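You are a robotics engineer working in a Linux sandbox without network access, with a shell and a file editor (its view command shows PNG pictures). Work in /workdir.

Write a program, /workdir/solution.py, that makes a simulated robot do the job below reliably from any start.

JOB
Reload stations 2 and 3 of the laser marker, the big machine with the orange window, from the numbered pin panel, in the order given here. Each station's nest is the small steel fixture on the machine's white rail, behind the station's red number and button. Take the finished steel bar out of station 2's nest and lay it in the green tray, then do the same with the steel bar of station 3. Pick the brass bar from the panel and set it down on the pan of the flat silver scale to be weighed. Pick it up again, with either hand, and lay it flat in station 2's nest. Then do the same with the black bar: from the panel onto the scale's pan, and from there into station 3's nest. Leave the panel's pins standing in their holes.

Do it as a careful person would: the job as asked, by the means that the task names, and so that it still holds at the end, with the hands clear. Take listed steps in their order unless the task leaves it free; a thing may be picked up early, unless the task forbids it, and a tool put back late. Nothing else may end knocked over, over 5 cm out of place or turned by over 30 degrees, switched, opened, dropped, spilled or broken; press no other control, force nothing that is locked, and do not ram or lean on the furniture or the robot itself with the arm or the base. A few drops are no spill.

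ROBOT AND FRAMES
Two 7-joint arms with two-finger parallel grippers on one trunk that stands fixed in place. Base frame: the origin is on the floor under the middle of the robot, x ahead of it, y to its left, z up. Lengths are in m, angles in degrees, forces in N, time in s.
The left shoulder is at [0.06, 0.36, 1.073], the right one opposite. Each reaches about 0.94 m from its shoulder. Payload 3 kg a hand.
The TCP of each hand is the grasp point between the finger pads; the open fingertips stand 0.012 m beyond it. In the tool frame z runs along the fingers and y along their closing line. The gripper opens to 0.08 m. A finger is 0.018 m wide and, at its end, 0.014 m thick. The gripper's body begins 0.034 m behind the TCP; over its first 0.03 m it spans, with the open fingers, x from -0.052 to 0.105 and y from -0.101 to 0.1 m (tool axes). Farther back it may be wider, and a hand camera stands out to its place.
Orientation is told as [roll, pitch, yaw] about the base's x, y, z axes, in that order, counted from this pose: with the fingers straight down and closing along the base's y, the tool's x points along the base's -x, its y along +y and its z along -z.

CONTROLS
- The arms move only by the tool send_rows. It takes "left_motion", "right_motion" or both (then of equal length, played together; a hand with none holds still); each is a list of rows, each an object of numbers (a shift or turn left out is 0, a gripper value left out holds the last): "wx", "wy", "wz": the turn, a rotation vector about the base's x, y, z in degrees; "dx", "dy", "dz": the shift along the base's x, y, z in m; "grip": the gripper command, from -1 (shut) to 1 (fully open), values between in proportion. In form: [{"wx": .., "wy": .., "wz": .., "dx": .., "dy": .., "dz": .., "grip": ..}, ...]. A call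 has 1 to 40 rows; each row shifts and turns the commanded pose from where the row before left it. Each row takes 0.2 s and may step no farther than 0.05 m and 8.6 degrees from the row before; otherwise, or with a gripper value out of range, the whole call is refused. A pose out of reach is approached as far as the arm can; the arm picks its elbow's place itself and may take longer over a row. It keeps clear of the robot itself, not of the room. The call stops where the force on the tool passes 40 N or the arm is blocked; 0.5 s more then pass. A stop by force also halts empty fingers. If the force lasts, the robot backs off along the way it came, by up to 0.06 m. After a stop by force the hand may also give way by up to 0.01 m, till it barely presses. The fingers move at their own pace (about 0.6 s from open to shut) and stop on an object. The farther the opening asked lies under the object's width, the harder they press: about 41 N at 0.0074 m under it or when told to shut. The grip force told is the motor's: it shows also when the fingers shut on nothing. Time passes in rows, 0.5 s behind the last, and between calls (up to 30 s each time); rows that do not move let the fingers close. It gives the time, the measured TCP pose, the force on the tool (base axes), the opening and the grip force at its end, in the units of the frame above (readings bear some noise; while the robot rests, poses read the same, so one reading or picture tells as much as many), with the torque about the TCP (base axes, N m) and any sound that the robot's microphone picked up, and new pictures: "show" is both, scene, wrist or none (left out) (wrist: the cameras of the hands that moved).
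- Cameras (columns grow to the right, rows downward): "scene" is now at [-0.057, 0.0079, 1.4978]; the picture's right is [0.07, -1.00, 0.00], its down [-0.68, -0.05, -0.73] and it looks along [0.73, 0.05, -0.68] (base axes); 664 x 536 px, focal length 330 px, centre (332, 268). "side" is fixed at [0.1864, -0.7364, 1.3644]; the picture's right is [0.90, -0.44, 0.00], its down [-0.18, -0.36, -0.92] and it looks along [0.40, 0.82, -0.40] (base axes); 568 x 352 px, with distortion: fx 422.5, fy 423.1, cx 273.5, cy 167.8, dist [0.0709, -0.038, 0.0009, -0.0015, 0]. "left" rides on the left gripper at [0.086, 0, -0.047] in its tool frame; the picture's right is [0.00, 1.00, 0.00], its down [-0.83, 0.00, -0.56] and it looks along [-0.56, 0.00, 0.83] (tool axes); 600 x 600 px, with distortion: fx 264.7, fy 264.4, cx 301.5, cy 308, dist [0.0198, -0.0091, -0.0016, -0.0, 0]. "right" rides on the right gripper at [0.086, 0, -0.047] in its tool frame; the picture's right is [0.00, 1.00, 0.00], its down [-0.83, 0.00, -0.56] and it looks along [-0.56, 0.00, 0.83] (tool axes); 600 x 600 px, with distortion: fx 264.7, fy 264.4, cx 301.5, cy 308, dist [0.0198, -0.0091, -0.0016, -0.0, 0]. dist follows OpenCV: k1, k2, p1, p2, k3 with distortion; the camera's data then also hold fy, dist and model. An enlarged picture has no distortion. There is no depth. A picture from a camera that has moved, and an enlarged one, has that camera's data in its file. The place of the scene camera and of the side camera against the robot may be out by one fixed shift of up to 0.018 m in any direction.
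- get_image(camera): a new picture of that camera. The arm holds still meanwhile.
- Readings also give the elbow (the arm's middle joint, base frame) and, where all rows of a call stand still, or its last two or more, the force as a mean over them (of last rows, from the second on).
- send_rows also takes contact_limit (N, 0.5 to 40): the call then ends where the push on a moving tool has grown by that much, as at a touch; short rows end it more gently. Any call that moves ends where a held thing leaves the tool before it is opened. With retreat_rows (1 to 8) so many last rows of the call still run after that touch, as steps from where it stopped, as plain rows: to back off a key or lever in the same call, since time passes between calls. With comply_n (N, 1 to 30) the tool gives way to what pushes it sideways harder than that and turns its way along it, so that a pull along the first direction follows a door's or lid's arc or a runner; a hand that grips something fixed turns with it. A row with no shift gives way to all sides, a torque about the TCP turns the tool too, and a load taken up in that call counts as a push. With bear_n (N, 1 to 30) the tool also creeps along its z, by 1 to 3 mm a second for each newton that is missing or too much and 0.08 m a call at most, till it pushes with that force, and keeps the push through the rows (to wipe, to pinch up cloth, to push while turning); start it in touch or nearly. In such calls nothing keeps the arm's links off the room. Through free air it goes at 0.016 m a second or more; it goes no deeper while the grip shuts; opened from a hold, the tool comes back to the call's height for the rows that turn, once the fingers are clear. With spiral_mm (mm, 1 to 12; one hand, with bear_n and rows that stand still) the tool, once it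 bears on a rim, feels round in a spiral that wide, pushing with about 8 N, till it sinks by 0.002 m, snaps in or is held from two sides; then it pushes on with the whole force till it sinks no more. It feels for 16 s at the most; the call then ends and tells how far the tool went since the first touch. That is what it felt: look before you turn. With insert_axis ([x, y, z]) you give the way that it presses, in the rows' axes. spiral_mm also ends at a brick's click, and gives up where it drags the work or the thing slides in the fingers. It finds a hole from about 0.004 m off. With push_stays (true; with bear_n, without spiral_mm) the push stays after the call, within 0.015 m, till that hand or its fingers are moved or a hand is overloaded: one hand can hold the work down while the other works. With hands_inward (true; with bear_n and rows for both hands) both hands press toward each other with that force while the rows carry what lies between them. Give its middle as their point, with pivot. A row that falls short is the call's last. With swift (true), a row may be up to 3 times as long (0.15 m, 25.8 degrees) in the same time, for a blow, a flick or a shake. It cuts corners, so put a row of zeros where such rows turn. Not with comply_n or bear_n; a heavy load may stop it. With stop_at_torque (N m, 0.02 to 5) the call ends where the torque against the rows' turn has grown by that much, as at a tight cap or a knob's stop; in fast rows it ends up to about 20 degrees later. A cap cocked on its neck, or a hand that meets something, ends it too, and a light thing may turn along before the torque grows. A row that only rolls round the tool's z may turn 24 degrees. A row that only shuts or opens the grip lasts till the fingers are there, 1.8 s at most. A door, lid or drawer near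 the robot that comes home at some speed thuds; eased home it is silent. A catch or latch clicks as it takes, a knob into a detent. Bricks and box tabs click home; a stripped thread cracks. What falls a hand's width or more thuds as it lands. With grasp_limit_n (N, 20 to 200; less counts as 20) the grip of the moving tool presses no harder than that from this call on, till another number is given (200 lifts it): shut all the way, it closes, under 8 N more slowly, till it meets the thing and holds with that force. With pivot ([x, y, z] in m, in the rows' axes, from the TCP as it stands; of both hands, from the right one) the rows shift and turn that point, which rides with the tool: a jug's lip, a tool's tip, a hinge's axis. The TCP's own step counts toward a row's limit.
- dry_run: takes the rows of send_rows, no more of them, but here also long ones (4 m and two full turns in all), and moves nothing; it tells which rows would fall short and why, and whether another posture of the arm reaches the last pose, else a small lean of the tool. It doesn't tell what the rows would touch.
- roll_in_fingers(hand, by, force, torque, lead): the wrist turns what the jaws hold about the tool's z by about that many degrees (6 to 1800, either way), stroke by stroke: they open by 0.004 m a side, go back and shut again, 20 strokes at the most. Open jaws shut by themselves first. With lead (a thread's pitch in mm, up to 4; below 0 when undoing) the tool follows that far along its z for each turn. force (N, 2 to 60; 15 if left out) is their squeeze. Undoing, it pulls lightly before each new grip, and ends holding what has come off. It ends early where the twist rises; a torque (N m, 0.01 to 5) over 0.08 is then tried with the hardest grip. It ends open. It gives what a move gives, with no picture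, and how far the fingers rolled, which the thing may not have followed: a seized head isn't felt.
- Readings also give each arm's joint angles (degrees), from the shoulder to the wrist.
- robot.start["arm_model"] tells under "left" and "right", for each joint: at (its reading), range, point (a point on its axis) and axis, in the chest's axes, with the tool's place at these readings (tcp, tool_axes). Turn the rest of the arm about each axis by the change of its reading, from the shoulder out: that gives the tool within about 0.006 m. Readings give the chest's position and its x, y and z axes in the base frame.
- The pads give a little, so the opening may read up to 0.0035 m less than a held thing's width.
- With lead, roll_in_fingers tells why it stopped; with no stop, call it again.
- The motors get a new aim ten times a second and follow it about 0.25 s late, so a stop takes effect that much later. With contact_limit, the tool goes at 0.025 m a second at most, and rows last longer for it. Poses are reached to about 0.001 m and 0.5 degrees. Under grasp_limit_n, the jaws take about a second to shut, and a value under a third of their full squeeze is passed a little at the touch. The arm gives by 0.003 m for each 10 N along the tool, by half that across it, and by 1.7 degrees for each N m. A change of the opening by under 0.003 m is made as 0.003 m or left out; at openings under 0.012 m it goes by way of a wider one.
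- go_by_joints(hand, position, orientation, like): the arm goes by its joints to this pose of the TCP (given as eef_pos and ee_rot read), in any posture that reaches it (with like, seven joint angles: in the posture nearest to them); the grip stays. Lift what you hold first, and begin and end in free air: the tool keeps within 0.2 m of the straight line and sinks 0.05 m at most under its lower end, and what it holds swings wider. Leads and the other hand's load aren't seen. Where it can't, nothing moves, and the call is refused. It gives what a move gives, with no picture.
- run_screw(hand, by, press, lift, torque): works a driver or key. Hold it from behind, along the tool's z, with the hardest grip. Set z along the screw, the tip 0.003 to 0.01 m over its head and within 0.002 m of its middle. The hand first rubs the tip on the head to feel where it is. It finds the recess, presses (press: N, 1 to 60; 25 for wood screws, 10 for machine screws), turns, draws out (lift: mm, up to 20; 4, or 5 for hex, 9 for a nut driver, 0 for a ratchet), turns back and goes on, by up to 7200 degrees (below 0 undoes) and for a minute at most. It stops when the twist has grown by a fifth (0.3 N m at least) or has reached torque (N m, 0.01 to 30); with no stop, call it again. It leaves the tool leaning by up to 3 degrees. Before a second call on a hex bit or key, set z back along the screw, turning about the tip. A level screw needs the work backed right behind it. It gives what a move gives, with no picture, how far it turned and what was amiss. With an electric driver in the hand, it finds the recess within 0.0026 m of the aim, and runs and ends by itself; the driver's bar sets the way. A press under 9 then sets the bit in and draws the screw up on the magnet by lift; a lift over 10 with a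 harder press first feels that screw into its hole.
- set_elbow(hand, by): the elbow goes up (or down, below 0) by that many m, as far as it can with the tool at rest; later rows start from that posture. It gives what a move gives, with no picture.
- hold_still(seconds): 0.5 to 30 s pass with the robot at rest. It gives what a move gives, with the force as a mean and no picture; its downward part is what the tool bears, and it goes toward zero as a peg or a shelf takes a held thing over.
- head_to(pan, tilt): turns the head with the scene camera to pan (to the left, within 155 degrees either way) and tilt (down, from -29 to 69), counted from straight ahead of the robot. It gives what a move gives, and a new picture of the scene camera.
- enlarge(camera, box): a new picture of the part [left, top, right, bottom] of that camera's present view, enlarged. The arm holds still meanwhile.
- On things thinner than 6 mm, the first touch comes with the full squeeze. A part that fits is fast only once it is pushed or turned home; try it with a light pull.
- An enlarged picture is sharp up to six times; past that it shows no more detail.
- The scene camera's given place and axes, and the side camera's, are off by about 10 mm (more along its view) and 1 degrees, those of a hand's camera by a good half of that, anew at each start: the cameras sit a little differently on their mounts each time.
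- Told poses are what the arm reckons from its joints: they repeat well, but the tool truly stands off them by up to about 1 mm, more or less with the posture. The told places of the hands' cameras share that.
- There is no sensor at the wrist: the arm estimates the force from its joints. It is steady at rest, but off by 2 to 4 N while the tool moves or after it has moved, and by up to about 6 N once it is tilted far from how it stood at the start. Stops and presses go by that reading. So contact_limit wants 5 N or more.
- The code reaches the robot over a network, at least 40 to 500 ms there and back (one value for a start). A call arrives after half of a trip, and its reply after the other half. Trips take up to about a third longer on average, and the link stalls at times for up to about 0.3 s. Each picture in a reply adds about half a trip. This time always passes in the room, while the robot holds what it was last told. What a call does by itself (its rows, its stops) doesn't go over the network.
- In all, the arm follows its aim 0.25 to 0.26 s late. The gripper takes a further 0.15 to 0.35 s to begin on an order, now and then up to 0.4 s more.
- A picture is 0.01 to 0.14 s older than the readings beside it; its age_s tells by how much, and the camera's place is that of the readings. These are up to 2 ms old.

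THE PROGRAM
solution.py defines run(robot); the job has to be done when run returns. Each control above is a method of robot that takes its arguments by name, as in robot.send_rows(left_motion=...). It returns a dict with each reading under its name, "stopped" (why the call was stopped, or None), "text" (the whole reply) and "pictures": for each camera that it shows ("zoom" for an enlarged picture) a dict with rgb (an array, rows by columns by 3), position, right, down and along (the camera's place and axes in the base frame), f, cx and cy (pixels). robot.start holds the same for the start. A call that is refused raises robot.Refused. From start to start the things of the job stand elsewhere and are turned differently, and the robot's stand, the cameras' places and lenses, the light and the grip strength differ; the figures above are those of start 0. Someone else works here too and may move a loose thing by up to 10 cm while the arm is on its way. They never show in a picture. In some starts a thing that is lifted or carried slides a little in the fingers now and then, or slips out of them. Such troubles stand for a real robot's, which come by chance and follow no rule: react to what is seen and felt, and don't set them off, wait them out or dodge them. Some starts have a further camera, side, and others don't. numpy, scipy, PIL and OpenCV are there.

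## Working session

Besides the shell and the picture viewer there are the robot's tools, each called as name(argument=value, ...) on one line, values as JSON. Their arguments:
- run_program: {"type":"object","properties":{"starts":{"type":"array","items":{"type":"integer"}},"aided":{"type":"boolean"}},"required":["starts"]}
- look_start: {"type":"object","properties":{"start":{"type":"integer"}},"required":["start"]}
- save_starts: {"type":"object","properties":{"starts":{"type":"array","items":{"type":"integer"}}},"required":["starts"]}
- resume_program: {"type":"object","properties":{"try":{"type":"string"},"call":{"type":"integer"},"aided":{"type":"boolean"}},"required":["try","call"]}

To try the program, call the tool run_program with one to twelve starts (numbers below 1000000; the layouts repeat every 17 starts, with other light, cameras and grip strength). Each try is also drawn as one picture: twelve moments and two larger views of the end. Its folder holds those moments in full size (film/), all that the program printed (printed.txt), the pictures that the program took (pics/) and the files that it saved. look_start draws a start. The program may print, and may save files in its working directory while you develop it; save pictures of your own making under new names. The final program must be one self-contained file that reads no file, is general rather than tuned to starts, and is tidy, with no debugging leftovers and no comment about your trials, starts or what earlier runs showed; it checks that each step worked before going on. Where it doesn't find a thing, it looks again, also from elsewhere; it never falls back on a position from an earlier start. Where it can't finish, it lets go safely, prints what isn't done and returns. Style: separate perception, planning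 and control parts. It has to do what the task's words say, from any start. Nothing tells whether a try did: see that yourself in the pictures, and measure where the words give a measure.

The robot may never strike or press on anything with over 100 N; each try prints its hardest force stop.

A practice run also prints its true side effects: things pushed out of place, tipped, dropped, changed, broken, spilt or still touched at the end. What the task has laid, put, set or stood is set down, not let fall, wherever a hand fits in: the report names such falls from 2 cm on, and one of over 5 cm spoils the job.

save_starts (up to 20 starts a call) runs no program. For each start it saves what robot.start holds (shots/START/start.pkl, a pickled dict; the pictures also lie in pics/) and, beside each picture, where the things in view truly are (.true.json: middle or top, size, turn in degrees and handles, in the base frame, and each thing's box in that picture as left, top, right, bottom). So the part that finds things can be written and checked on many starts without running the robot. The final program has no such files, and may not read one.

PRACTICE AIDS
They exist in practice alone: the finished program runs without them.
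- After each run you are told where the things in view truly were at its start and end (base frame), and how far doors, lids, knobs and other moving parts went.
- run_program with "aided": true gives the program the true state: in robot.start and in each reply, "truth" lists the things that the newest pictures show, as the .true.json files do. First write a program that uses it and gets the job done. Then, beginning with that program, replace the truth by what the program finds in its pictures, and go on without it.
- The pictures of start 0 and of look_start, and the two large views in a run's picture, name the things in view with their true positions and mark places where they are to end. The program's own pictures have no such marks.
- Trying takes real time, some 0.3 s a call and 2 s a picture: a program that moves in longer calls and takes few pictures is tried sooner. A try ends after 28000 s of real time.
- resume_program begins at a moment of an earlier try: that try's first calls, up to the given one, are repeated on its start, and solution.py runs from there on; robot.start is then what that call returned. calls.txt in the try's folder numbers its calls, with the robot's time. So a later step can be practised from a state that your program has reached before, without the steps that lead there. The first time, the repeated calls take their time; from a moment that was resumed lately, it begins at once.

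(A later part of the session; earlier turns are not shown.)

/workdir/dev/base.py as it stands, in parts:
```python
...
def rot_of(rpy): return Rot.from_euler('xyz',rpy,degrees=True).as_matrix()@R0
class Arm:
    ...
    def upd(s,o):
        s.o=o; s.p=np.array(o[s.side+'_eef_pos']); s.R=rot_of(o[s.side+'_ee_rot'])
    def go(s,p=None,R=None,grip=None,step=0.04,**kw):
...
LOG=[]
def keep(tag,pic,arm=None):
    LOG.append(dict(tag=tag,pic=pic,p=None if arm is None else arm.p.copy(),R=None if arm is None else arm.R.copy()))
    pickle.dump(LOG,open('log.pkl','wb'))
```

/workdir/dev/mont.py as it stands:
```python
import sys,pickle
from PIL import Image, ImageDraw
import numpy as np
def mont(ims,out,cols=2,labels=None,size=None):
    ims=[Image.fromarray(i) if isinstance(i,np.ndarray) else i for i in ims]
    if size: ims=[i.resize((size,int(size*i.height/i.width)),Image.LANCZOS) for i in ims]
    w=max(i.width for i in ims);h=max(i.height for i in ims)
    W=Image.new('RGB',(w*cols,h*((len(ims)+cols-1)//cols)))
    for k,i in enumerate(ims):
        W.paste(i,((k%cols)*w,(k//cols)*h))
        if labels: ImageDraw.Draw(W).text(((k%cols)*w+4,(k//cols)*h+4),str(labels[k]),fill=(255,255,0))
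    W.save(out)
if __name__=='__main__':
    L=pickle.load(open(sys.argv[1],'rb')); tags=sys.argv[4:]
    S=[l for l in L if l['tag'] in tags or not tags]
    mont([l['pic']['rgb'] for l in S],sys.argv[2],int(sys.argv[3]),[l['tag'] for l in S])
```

View /tmp/a.png

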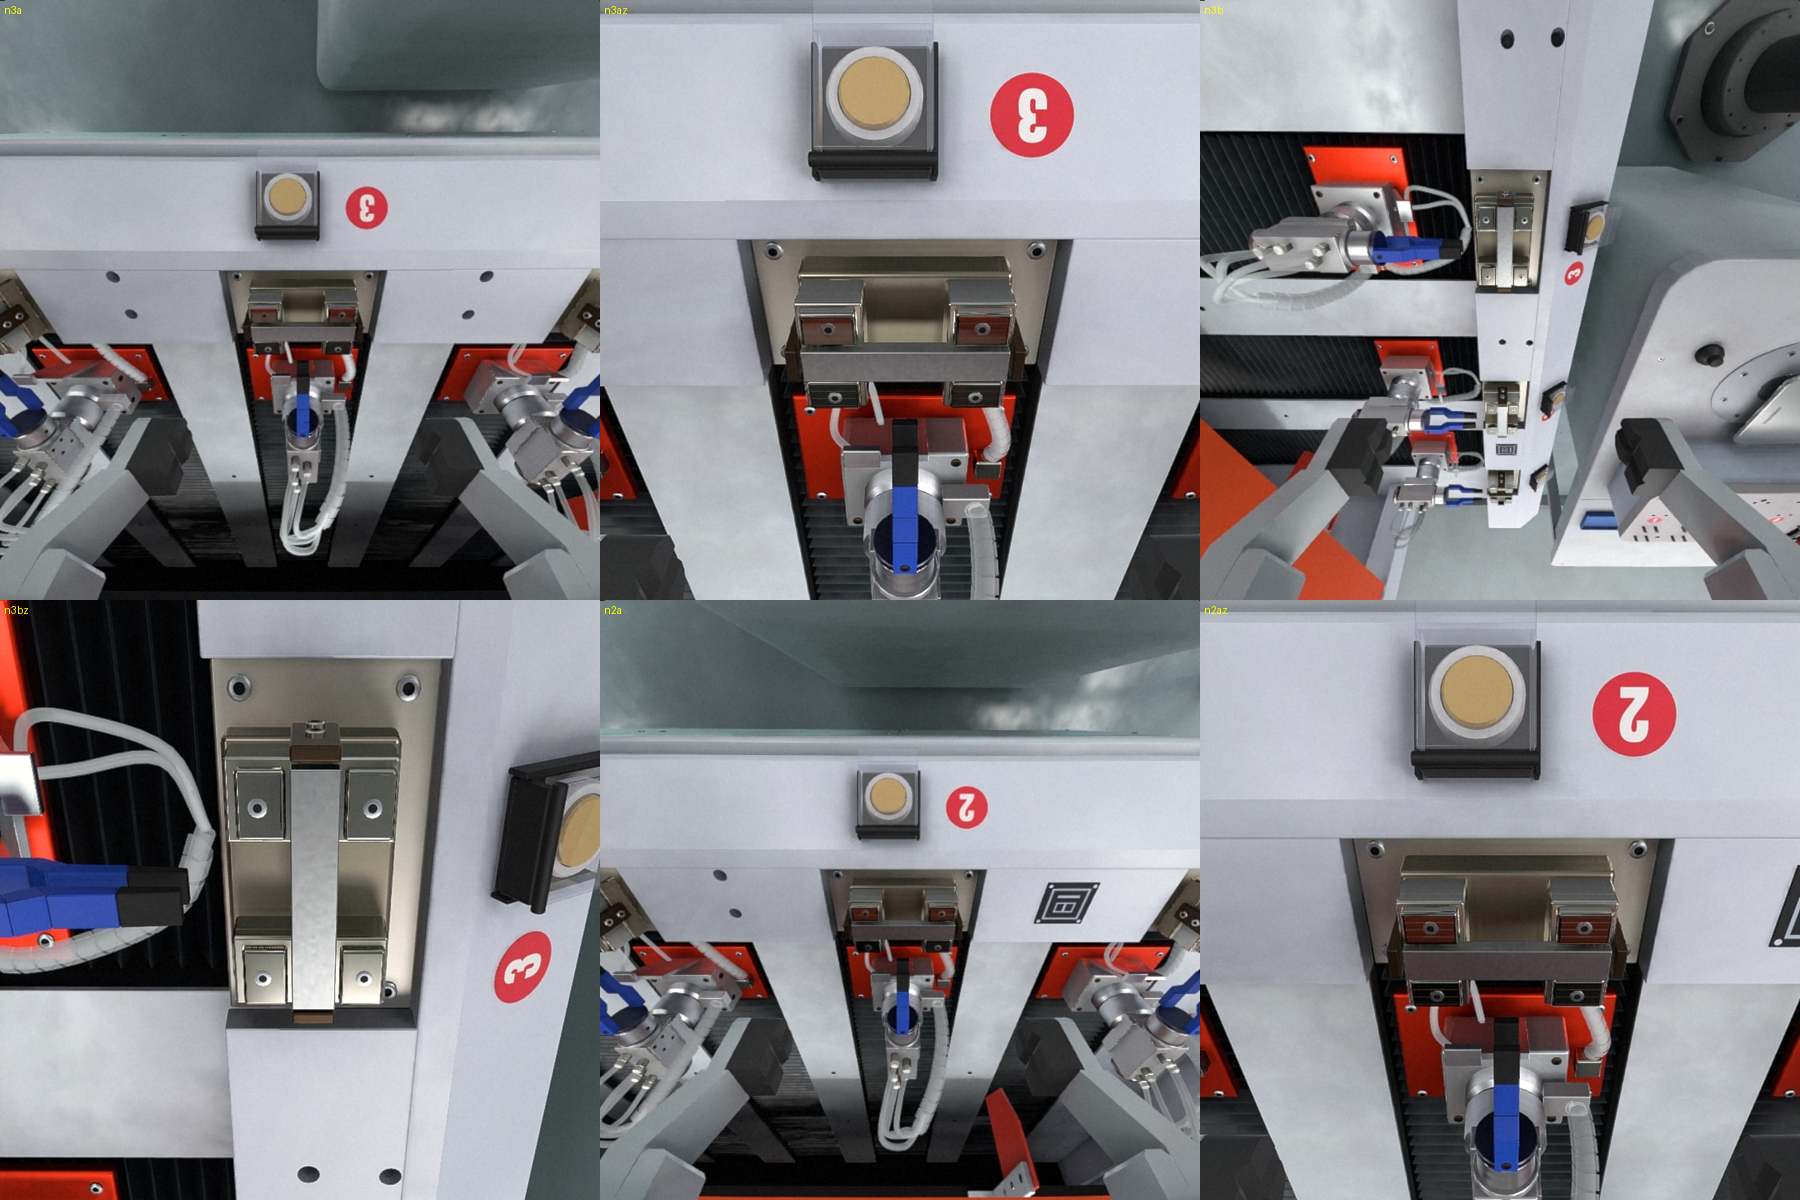

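View /tmp/b.png

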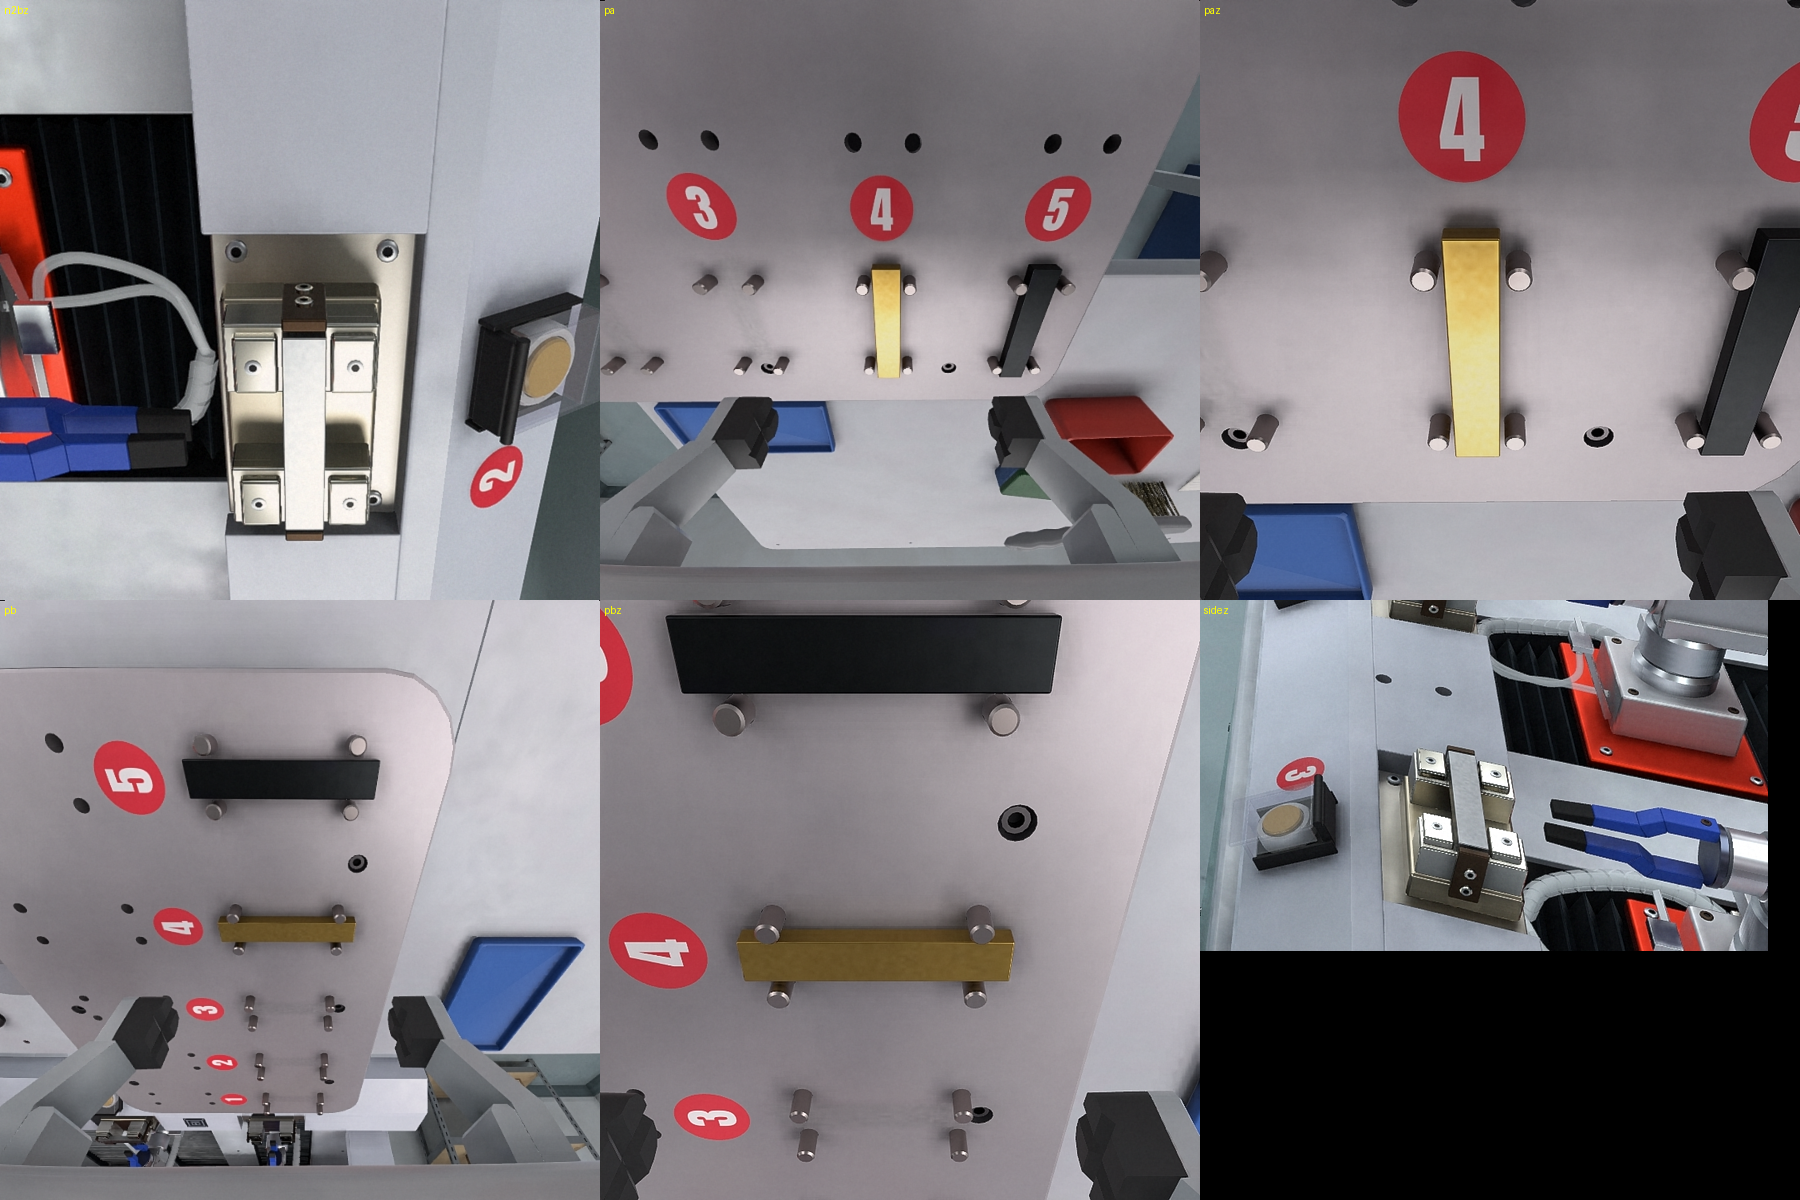

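```bash
cd /workdir; cat dev/base.py > solution.py; cat >> solution.py <<'E'
def lean(yaw,l): return Rot.from_euler('z',yaw,degrees=True).as_matrix()@rot_of([0,-l,0])
def run(robot):
    st=robot.start
    R=Arm(robot,'right',st); L=Arm(robot,'left',st)
    n3=np.array([0.681,-0.408,0.921]); n2=np.array([0.858,-0.231,0.921])
    u=np.array([1,1,0])/2**.5; v=np.array([-1,1,0])/2**.5; z=np.array([0,0,1.])
    def shot(A,tag,target=None,half=100):
        o=robot.get_image(camera=A.side); pic=o['pictures'][A.side]; keep(tag,pic,A)
        if target is not None:
            d=target-pic['position']; c=np.array([d@pic['right'],d@pic['down']])/(d@pic['along'])*pic['f']+[pic['cx'],pic['cy']]
            c=np.clip(c,half,600-half).astype(int)
            o=robot.enlarge(camera=A.side,box=[int(c[0]-half),int(c[1]-half),int(c[0]+half),int(c[1]+half)]); keep(tag+'z',o['pictures']['zoom'],A)
    # fingers against the table
    L.go([0.5,0.6,1.05],rot_of([0,0,30]))
    for g in (1,0,-0.55,-1):
        o=robot.send_rows(left_motion=[dict(grip=g)]*3); L.upd(o); print(o['left_opening'])
        o=robot.enlarge(camera='left',box=[100,300,500,550]); keep(f'fl{g}',o['pictures']['zoom'],L); LOG[-1]['open']=L.o['left_opening']
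        print(o['pictures']['zoom']['rgb'].shape,o['text'])
    o=robot.enlarge(camera='left',box=[250,380,350,480]); keep(f'flz',o['pictures']['zoom'],L)
    o=robot.send_rows(left_motion=[dict(grip=1)]*3); L.upd(o)
    k=0
    for yaw,l,off in [(-45,0,0.03*v+0.12*z),(-45,0,0.0*v+0.16*z+0.04*u),(-45,-20,-0.03*v+0.14*z),(0,0,0.12*z),(0,15,0.12*z),(45,0,0.09*z),(45,15,0.09*z),(45,15,0.07*z+0.02*v),(45,-20,0.12*z),(90,0,0.13*z),(45,0,0.14*z+0.08*u-0.0*v)]:
        R.go(n3+off,lean(yaw,l)); shot(R,f'n{k}',n3,100); k+=1
    # the right hand seen from the left
    R.go([0.55,-0.1,1.15],rot_of([0,0,0]),grip=-0.5)
    L.go([0.5,0.3,1.2],rot_of([0,0,0]))
    L.go([0.55,0.12,1.18],lean(-90,50)); shot(L,'hand_side',R.p,80)
    R.go([0.55,-0.1,1.15],rot_of([0,0,80]),grip=-0.5); shot(L,'hand_front',R.p,80)
    o=robot.get_image(camera='scene'); keep('scene',o['pictures']['scene'])
E
```

```text
(no output)
```

run_program(starts=[0])

```text
start 0: the program ran to its end; ended at 52 s after 53 calls; force stops 0; side effects: none; picture: runs/003_start0/film.png
truly, at the start (base frame, m): steel bar middle [0.858, -0.231, 0.921], turned 135.0 degrees; done tray top [0.358, 0.052, 0.879], turned 135.0 degrees; steel bar middle [0.681, -0.408, 0.921], turned 135.0 degrees; brass bar middle [0.722, 0.318, 0.965], turned 135.0 degrees; parts scale pan top [0.537, 0.121, 0.894], turned -135.0 degrees; station two nest top [0.858, -0.231, 0.918], turned 135.0 degrees; black aluminium bar middle [0.672, 0.368, 0.965], turned 135.0 degrees; station three nest top [0.681, -0.408, 0.918], turned 135.0 degrees; locating pin middle [0.646, 0.357, 0.963], turned 135.0 degrees; locating pin middle [0.661, 0.342, 0.963], turned 135.0 degrees; locating pin middle [0.683, 0.394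, 0.963], turned 135.0 degrees; locating pin middle [0.698, 0.379, 0.963], turned 135.0 degrees; locating pin middle [0.696, 0.307, 0.963], turned 135.0 degrees; locating pin middle [0.711, 0.292, 0.963], turned 135.0 degrees; locating pin middle [0.733, 0.344, 0.963], turned 135.0 degrees; locating pin middle [0.748, 0.329, 0.963], turned 135.0 degrees
truly, at the end (base frame, m): steel bar middle [0.858, -0.231, 0.921], turned 135.0 degrees; done tray top [0.358, 0.052, 0.879], turned 135.0 degrees; steel bar middle [0.681, -0.408, 0.921], turned 135.0 degrees; brass bar middle [0.722, 0.318, 0.965], turned 135.0 degrees; parts scale pan top [0.537, 0.121, 0.894], turned -135.0 degrees; station two nest top [0.858, -0.231, 0.918], turned 135.0 degrees; black aluminium bar middle [0.672, 0.368, 0.965], turned 135.0 degrees; station three nest top [0.681, -0.408, 0.918], turned 135.0 degrees; parts scale middle [0.524, 0.134, 0.885], turned -135.0 degrees; parts scale tare button middle [0.424, 0.156, 0.894], slid to -0.0 (shut 0.0, open 0.002); locating pin middle [0.762, 0.241, 0.963], turned 135.0 degrees; locating pin middle [0.661, 0.342, 0.963], turned 135.0 degrees; locating pin middle [0.797, 0.206, 0.963], turned 135.0 degrees; locating pin middle [0.812, 0.191, 0.963], turned 135.0 degrees; station two button flap middle [0.79, -0.176, 0.893], turned to -0.0 degrees (shut 0.0, open 115.0); marked-parts tray middle [0.358, 0.052, 0.881], turned 135.0 degrees
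truly, parts that move: gauge plunger slides from 0 (shut) to 14 (open) mm: -0 at the start, -0 to -0 on the way, -0 at the end; station three upper jaw slides from 0 (shut) to 4 (open) mm: -0 at the start, -0 to -0 on the way, -0 at the end; station three start button slides from 0 (shut) to 4 (open) mm: -0 at the start, -0 to -0 on the way, -0 at the end; station three button flap turns from 0 (shut) to 115 (open) degrees: -0 at the start, -0 to -0 on the way, -0 at the end; station three lower jaw slides from 0 (shut) to 4 (open) mm: -0 at the start, -0 to -0 on the way, -0 at the end; station three swivel head turns from 0 (shut) to 180 (open) degrees: 0 at the start, 0 to 0 on the way, 0 at the end; station three lift slides from 0 (shut) to 11 (open) mm: -0 at the start, -0 to -0 on the way, -0 at the end; station three carriage slides from -260 (shut) to 46 (open) mm: 0 at the start, 0 to 0 on the way, 0 at the end
.51 times; it has an f, cx and cy of its own
0.04
(600, 600, 3) 1.51 times; it has an f, cx and cy of its own
0.0179
(600, 600, 3) 1.51 times; it has an f, cx and cy of its own
0.0
(600, 600, 3) 1.51 times; it has an f, cx and cy of its own
right -> [ 0.6598 -0.3868  1.041 ] got [ 0.6598 -0.3871  1.0408] [0.0, 0.3, -45.2] None [2.5, 1.0, 1.6] 0.08 [-0.6, 10.7, -2.2, 109.3, 0.7, 60.2, 42.1]
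right -> [ 0.7093 -0.3797  1.081 ] got [ 0.7086 -0.3793  1.0816] [0.2, -0.2, -44.9] None [2.0, 0.5, 0.6] 0.08 [-0.1, 17.3, -1.9, 94.0, 0.7, 68.5, 42.8]
right -> [ 0.7022 -0.4292  1.061 ] got [ 0.7023 -0.4296  1.0598] [0.0, 20.0, -44.7] None [3.3, -0.3, 0.5] 0.08 [-8.5, 29.4, -1.7, 76.9, 12.0, 90.4, 32.9]
right -> [ 0.681 -0.408  1.041] got [ 0.6822 -0.408   1.0411] [-0.1, -0.1, 0.2] None [1.7, -0.6, 1.5] 0.08 [-6.5, 14.3, 2.3, 104.2, -0.7, 61.4, -4.1]
right -> [ 0.681 -0.408  1.041] got [ 0.6807 -0.4073  1.0412] [0.1, -14.8, -0.3] None [0.8, -0.6, 1.2] 0.08 [-7.0, 7.7, 2.5, 117.9, 1.4, 39.6, -5.2]
right -> [ 0.681 -0.408  1.011] got [ 0.6814 -0.4086  1.0114] [-0.2, -0.1, 44.9] None [1.9, -1.3, 2.4] 0.08 [-9.9, 16.0, 5.9, 106.4, -2.0, 57.4, -48.0]
right -> [ 0.681 -0.408  1.011] got [ 0.6809 -0.4076  1.011 ] [0.1, -15.0, 45.2] None [0.0, -0.6, 0.1] 0.08 [-15.0, 12.2, 8.8, 114.8, 14.3, 44.7, -61.2]
right -> [ 0.6669 -0.3939  0.991 ] got [ 0.6668 -0.3944  0.9907] [0.1, -15.1, 44.6] None [1.7, -0.5, 0.8] 0.08 [-14.2, 11.4, 9.3, 119.4, 15.0, 40.6, -60.6]
right -> [ 0.681 -0.408  1.041] got [ 0.6803 -0.408   1.0412] [0.2, 19.9, 45.0] None [0.8, -1.3, 0.5] 0.08 [-3.8, 23.2, 4.5, 89.6, -15.5, 82.3, -40.3]
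right -> [ 0.681 -0.408  1.051] got [ 0.6819 -0.4066  1.0512] [-0.3, 0.4, 90.3] None [0.5, -0.1, 1.0] 0.08 [-14.2, 14.0, 10.9, 103.5, -3.4, 62.5, -92.4]
right -> [ 0.7376 -0.3514  1.061 ] got [ 0.7377 -0.352   1.0601] [0.2, -0.2, 44.8] None [2.4, -1.4, 1.1] 0.08 [-5.3, 23.8, 7.2, 87.7, -2.9, 68.8, -42.5]
right -> [ 0.55 -0.1   1.15] got [ 0.5492 -0.1009  1.1503] [-0.2, -0.2, -0.2] None [1.8, -0.1, 0.6] 0.0202 [11.6, -1.6, 16.3, 108.6, 0.2, 72.9, 28.0]
left -> [0.5 0.3 1.2] got [0.4997 0.3012 1.201 ] [0.0, 0.1, -0.2] None [0.8, -1.1, 0.8] 0.0797 [3.3, -21.1, 3.6, 121.7, 1.3, 79.5, 6.3]
left -> [0.55 0.12 1.18] got [0.5511 0.1201 1.1803] [-0.1, -50.2, -90.2] None [-1.0, -1.3, 0.9] 0.0797 [30.9, -9.9, -16.9, 122.5, 52.4, 64.2, -99.3]
right -> [ 0.55 -0.1   1.15] got [ 0.5503 -0.099   1.1505] [0.2, 0.0, 80.5] None [1.2, -0.9, 2.3] 0.0202 [12.5, -1.1, 15.4, 108.0, 0.4, 73.3, -52.7]
```

```bash
cd /workdir; python3 dev/mont.py runs/003_start0/log.pkl /tmp/a.png 3 fl1 fl0 fl-0.55 flz hand_sidez hand_frontz;python3 dev/mont.py runs/003_start0/log.pkl /tmp/b.png 3 n0z n3z n5z n6z n7z n9z
```

```text
(no output)
```

View /tmp/a.png

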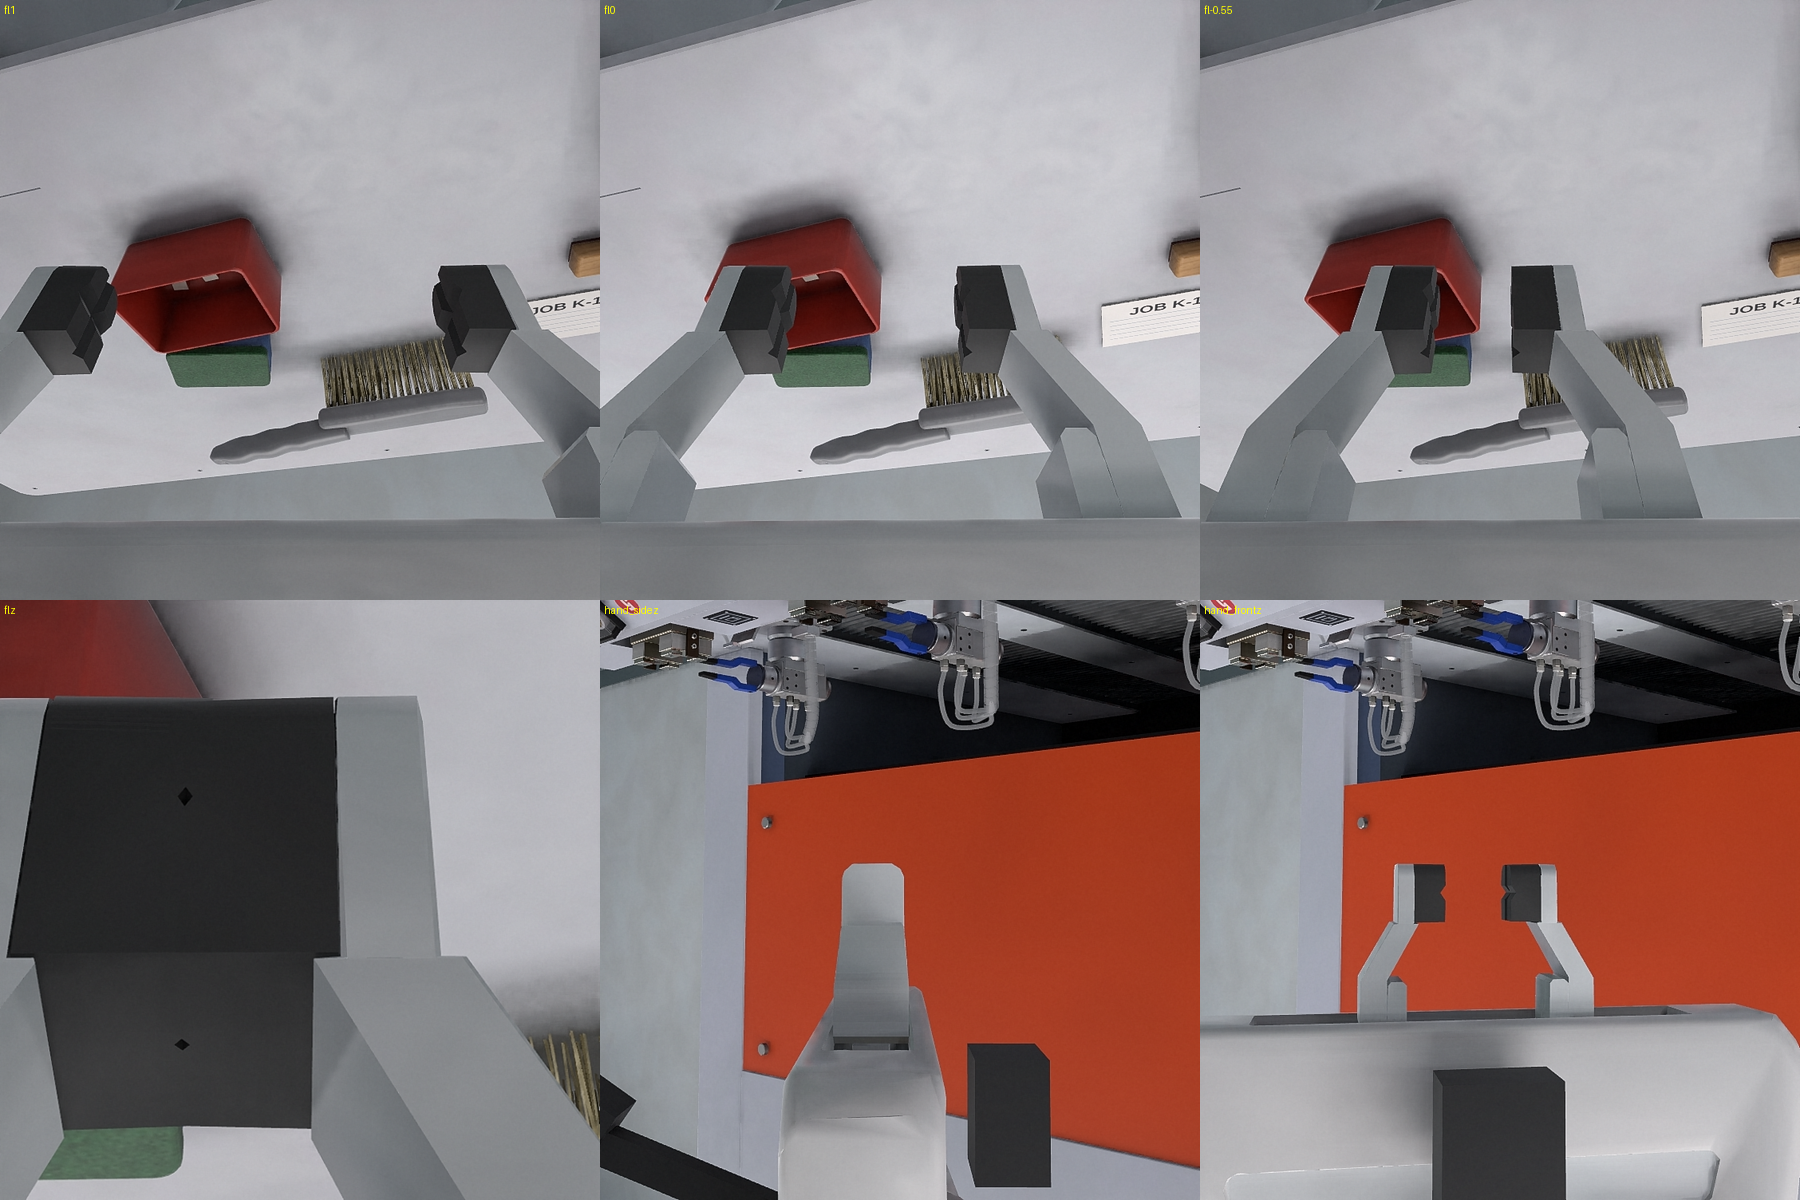

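View /tmp/b.png

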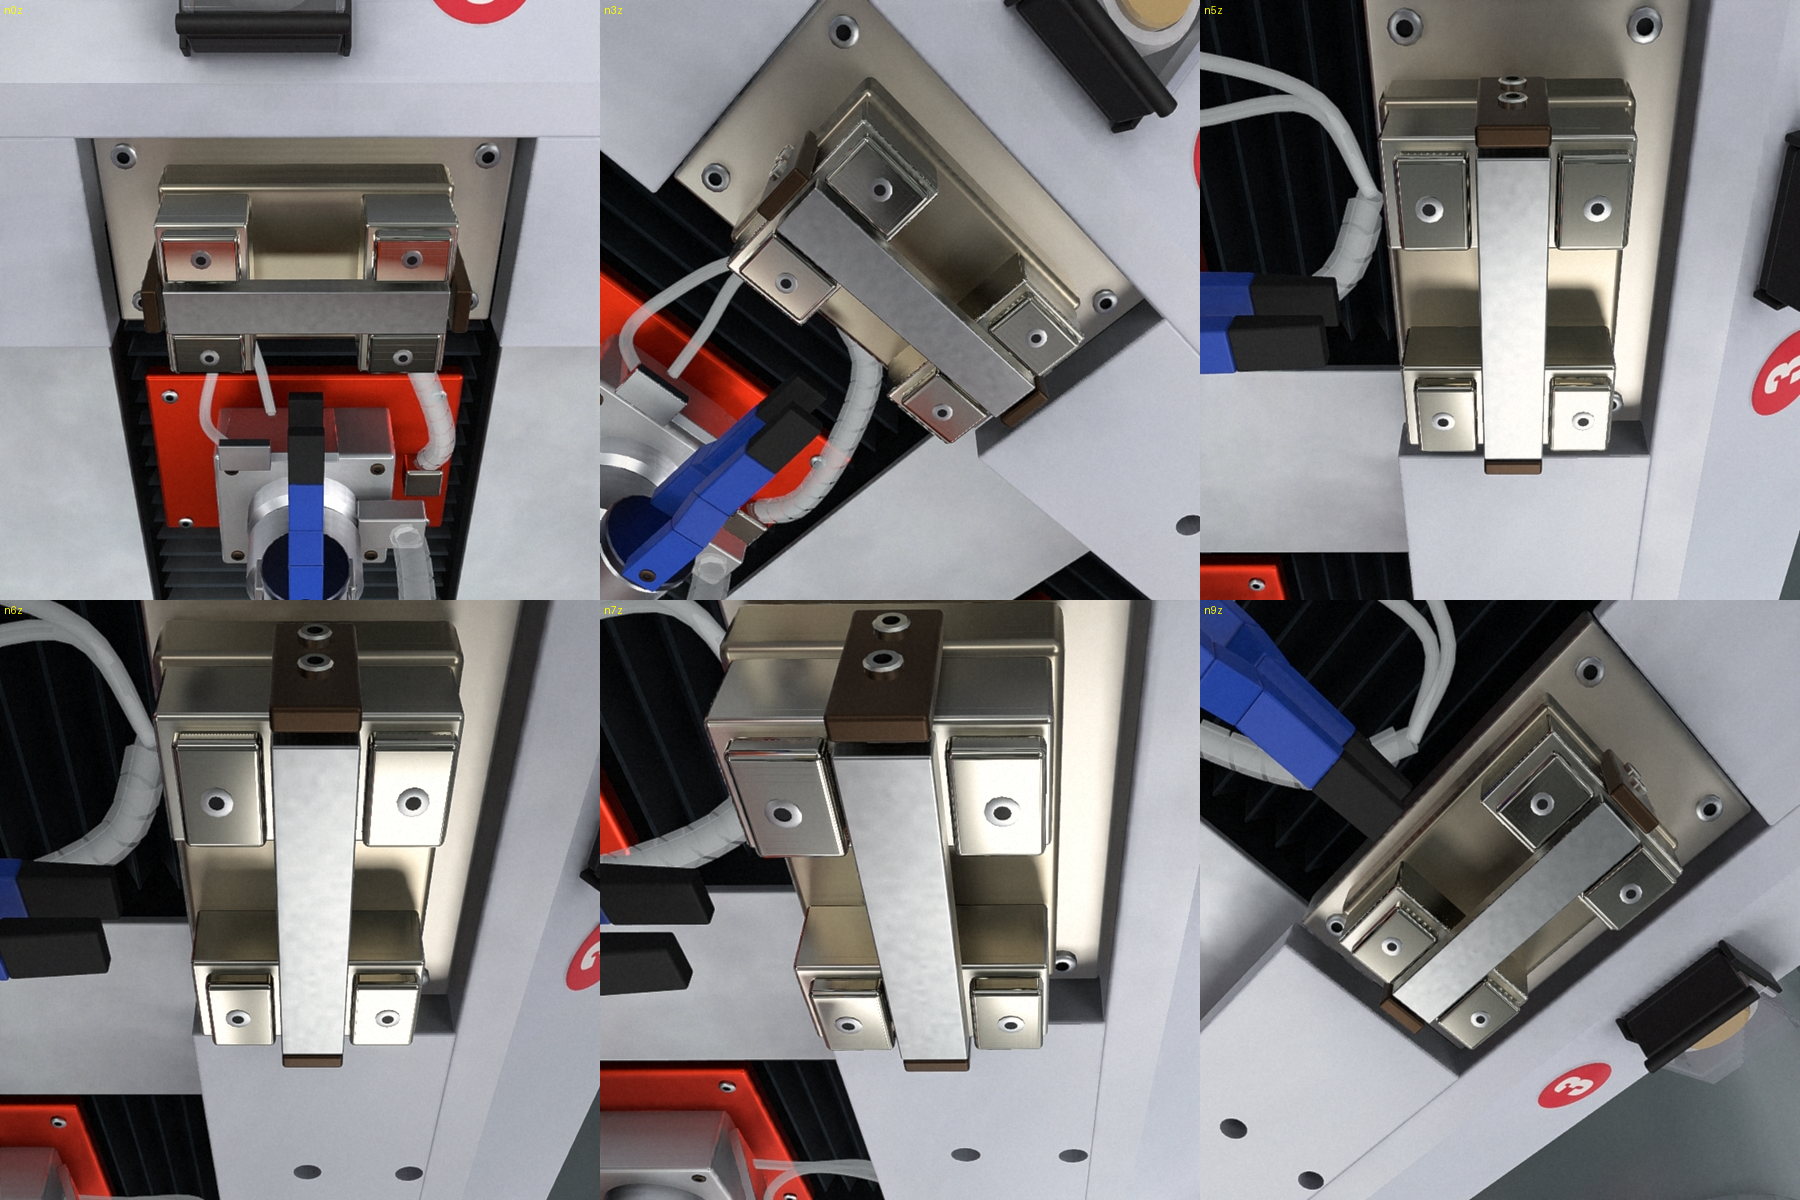

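```bash
cd /workdir; cat > dev/geo.py <<'E'
import numpy as np, pickle, cv2
from scipy.spatial.transform import Rotation as Rot
from scipy.optimize import least_squares
U=np.array([1,1,0])/2**.5; V=np.array([-1,1,0])/2**.5; Z=np.array([0,0,1.])
M=np.stack([U,V,Z],1)
def camRt(pic,x=None):
    R=np.stack([pic['right'],pic['down'],pic['along']],1); u,_,vt=np.linalg.svd(R); R=u@vt
    t=np.array(pic['position'],float)
    if x is not None:
        t=t+R@x[:3]; R=R@Rot.from_rotvec(x[3:6]).as_matrix()
    return R,t
def proj(pic,P,x=None):
    R,t=camRt(pic,x); q=(np.atleast_2d(P)-t)@R; a=q[:,0]/q[:,2]; b=q[:,1]/q[:,2]
    if 'dist' in pic:
        k1,k2,p1,p2,k3=pic['dist']; r=a*a+b*b; g=1+k1*r+k2*r*r+k3*r**3
        a,b=a*g+2*p1*a*b+p2*(r+2*a*a), b*g+p1*(r+2*b*b)+2*p2*a*b
    return np.stack([a*pic['f']+pic['cx']-.5,b*pic.get('fy',pic['f'])+pic['cy']-.5],1)
def ray(pic,px,x=None):
    R,t=camRt(pic,x); px=np.array(px,float)+.5
    if 'dist' in pic:
        K=np.array([[pic['f'],0,pic['cx']],[0,pic['fy'],pic['cy']],[0,0,1]])
        a=cv2.undistortPoints(px.reshape(1,1,2),K,np.array(pic['dist'],float)).ravel()
    else: a=(px-[pic['cx'],pic['cy']])/pic['f']
    d=R@np.array([a[0],a[1],1]); return t,d/np.linalg.norm(d)
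def tri(rays):
    A=sum(np.eye(3)-np.outer(d,d) for t,d in rays); b=sum((np.eye(3)-np.outer(d,d))@t for t,d in rays)
    p=np.linalg.solve(A,b); return p,max(np.linalg.norm(np.cross(p-t,d)) for t,d in rays)
def onplane(pic,px,z,x=None):
    t,d=ray(pic,px,x); return t+d*(z-t[2])/d[2]
def blob(pic,px,r):
    g=pic['rgb'].astype(float).mean(2); c=np.array(px,float)
    for _ in range(5):
        x0,y0=int(round(c[0])),int(round(c[1])); r=int(r)
        if min(x0,y0)<r or max(x0,y0)>=600-r: return None
        w=g[y0-r:y0+r+1,x0-r:x0+r+1]; yy,xx=np.mgrid[y0-r:y0+r+1,x0-r:x0+r+1]
        m=np.hypot(xx-c[0],yy-c[1])<r
        lo=np.percentile(w[m],5); hi=np.percentile(w[m],70)
        k=np.clip(((lo+hi)/2-w)/(hi-lo+1e-6)*4+.5,0,1)*m
        n,lab=cv2.connectedComponents((k>0).astype(np.uint8)); 
        i=lab[r,r]
        if i==0: i=lab.ravel()[np.argmin(np.where(m,w,999))]
        k=k*(lab==i)
        c=np.array([(k*xx).sum(),(k*yy).sum()])/k.sum()
    return c
def rect(pic,o,a,b,ra,rb,res,x=None):
    s=np.arange(ra[0],ra[1],res); t=np.arange(rb[0],rb[1],res)
    S,T=np.meshgrid(s,t); P=o+S.reshape(-1,1)*a+T.reshape(-1,1)*b
    p=proj(pic,P,x).reshape(S.shape+(2,)).astype(np.float32)
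    return cv2.remap(pic['rgb'],p[...,0],p[...,1],cv2.INTER_LINEAR)
E
cat > dev/ba0.py <<'E'
from geo import *
L={l['tag']:l for l in pickle.load(open('runs/003_start0/log.pkl','rb'))}
obs={'n0z':{'-+':(200,259),'++':(412,259),'--':(209,357),'+-':(403,357),'b-+':(123,155),'b++':(488,155)},
'n3z':{'-+':(280,190),'--':(186,283),'++':(436,338),'+-':(342,411),'b-+':(243,32),'b--':(115,177),'b++':(506,301)},
'n5z':{'--':(229,209),'-+':(397,209),'+-':(243,421),'++':(383,421),'b--':(205,26),'b-+':(445,26)},
'n6z':{'--':(216,203),'-+':(412,203),'+-':(238,419),'++':(387,419)},
'n7z':{'--':(182,214),'-+':(401,212),'+-':(248,425),'++':(411,425)},
'n9z':{'--':(341,203),'-+':(430,293),'+-':(191,346),'++':(280,419),'b--':(389,71),'b-+':(509,207)}}
names=['--','-+','+-','++','b--','b-+','b++']
def solve(obs):
    P0=np.array([tri([ray(L[t]['pic'],o[n]) for t,o in obs.items() if n in o])[0] for n in names])
    def f(x):
        P=x[6:].reshape(-1,3)
        return np.concatenate([(proj(L[t]['pic'],P[names.index(n)],x)[0]-p) for t,o in obs.items() for n,p in o.items()])
    r=least_squares(f,np.r_[np.zeros(6),P0.ravel()],x_scale=1e-3,loss='soft_l1')
    print('rms px',np.sqrt(np.mean(f(r.x)**2)),'cam',r.x[:3]*1e3,np.degrees(r.x[3:6]))
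    return r.x,f
x,f=solve(obs)
P=x[6:].reshape(-1,3)
obs2={}
for t in L:
    if t[0]=='n' and t[-1]=='z':
        obs2[t]={}
        for n,p in zip(names,P):
            if n[0]=='b' and n not in obs.get(t,{}): continue
            q=proj(L[t]['pic'],p,x)[0]; d=np.linalg.norm(p-L[t]['pic']['position'])
            c=blob(L[t]['pic'],q,0.0022*L[t]['pic']['f']/d)
            if c is not None and np.linalg.norm(c-q)<4: obs2[t][n]=c
x,f=solve(obs2); P=x[6:].reshape(-1,3)
c=P[:4].mean(0); print(c)
for n,p in zip(names,P): print(n,np.round((p-c)@M*1e3,2),p[2])
for t,o in obs2.items(): print(t,np.round([proj(L[t]['pic'],P[names.index(n)],x)[0]-p for n,p in o.items()],1).tolist())
pickle.dump((x[:6],c),open('dev/cal0.pkl','wb'))
E
PYTHONPATH=dev python3 dev/ba0.py
```

```text
Traceback (most recent call last):
  File "/workdir/dev/ba0.py", line 1, in <module>
    from geo import *
  File "/workdir/dev/geo.py", line 1, in <module>
    import numpy as np, pickle, cv2
ModuleNotFoundError: No module named 'cv2'
```

```bash
cd /workdir; cat > dev/m1.py <<'E'
from geo import *
from mont import mont
np.set_printoptions(suppress=True,precision=2)
L={l['tag']:l for l in pickle.load(open('runs/003_start0/log.pkl','rb'))}
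x,c=pickle.load(open('dev/cal0.pkl','rb'))
def T(name,**o):
    p,e=tri([ray(L[t]['pic'],px,x) for t,px in o.items()]); print(name,(p-c)@M*1e3,'err %.2f'%(e*1e3))
T('bar --',n5z=(277,158),n6z=(272,146),n7z=(232,157),n3z=(168,221))
T('bar -+',n5z=(350,158),n6z=(359,146),n7z=(333,157),n3z=(206,183))
T('bar +-',n5z=(285,459),n6z=(283,454),n7z=(304,459),n3z=(401,417))
T('bar ++',n5z=(340,459),n6z=(342,454),n7z=(368,459),n3z=(433,386))
T('stop far top +-',n5z=(285,473),n6z=(283,466),n7z=(305,471))
T('stop near top',n5z=(277,146),n6z=(271,130),n7z=(227,140))
T('upper jaw tip',n5z=(128,316),n6z=(101,318),n7z=(76,333))
T('upper jaw tip b',n5z=(127,366),n6z=(109,372),n7z=(86,391))
T('block inner -v near',n5z=(185,248),n6z=(172,244),n7z=(125,243))
T('block far top edge -v',n5z=(204,367),n6z=(192,364),n7z=(196,367))
T('block far top edge +v',n5z=(414,367),n6z=(423,364),n7z=(445,367))
T('block far foot +v',n5z=(408,327),n6z=(419,312),n7z=(446,305))
mont([L[t]['pic']['rgb'] for t in ['n1','n2','n3','n5','n9','n10']],'/tmp/a.png',3,['n1','n2','n3','n5','n9','n10'])
E
python3 dev/m1.py
```

```text
bar -- [-36.52  -5.75   2.97] err 1.05
bar -+ [-36.45   6.35   3.12] err 0.71
bar +- [36.94 -6.06 -0.71] err 0.36
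bar ++ [34.5   6.33  1.25] err 0.55
stop far top +- [40.05 -6.19  0.28] err 0.19
stop near top [-37.11  -6.29   0.44] err 0.09
upper jaw tip [ -4.35 -35.66   2.88] err 0.42
upper jaw tip b [  4.04 -35.65   7.55] err 0.24
block inner -v near [-17.9  -23.68  -0.43] err 1.51
block far top edge -v [ 14.83 -23.26  -5.77] err 0.31
block far top edge +v [14.07 21.37 -4.7 ] err 0.13
block far foot +v [ 14.32  21.92 -20.05] err 0.24
```

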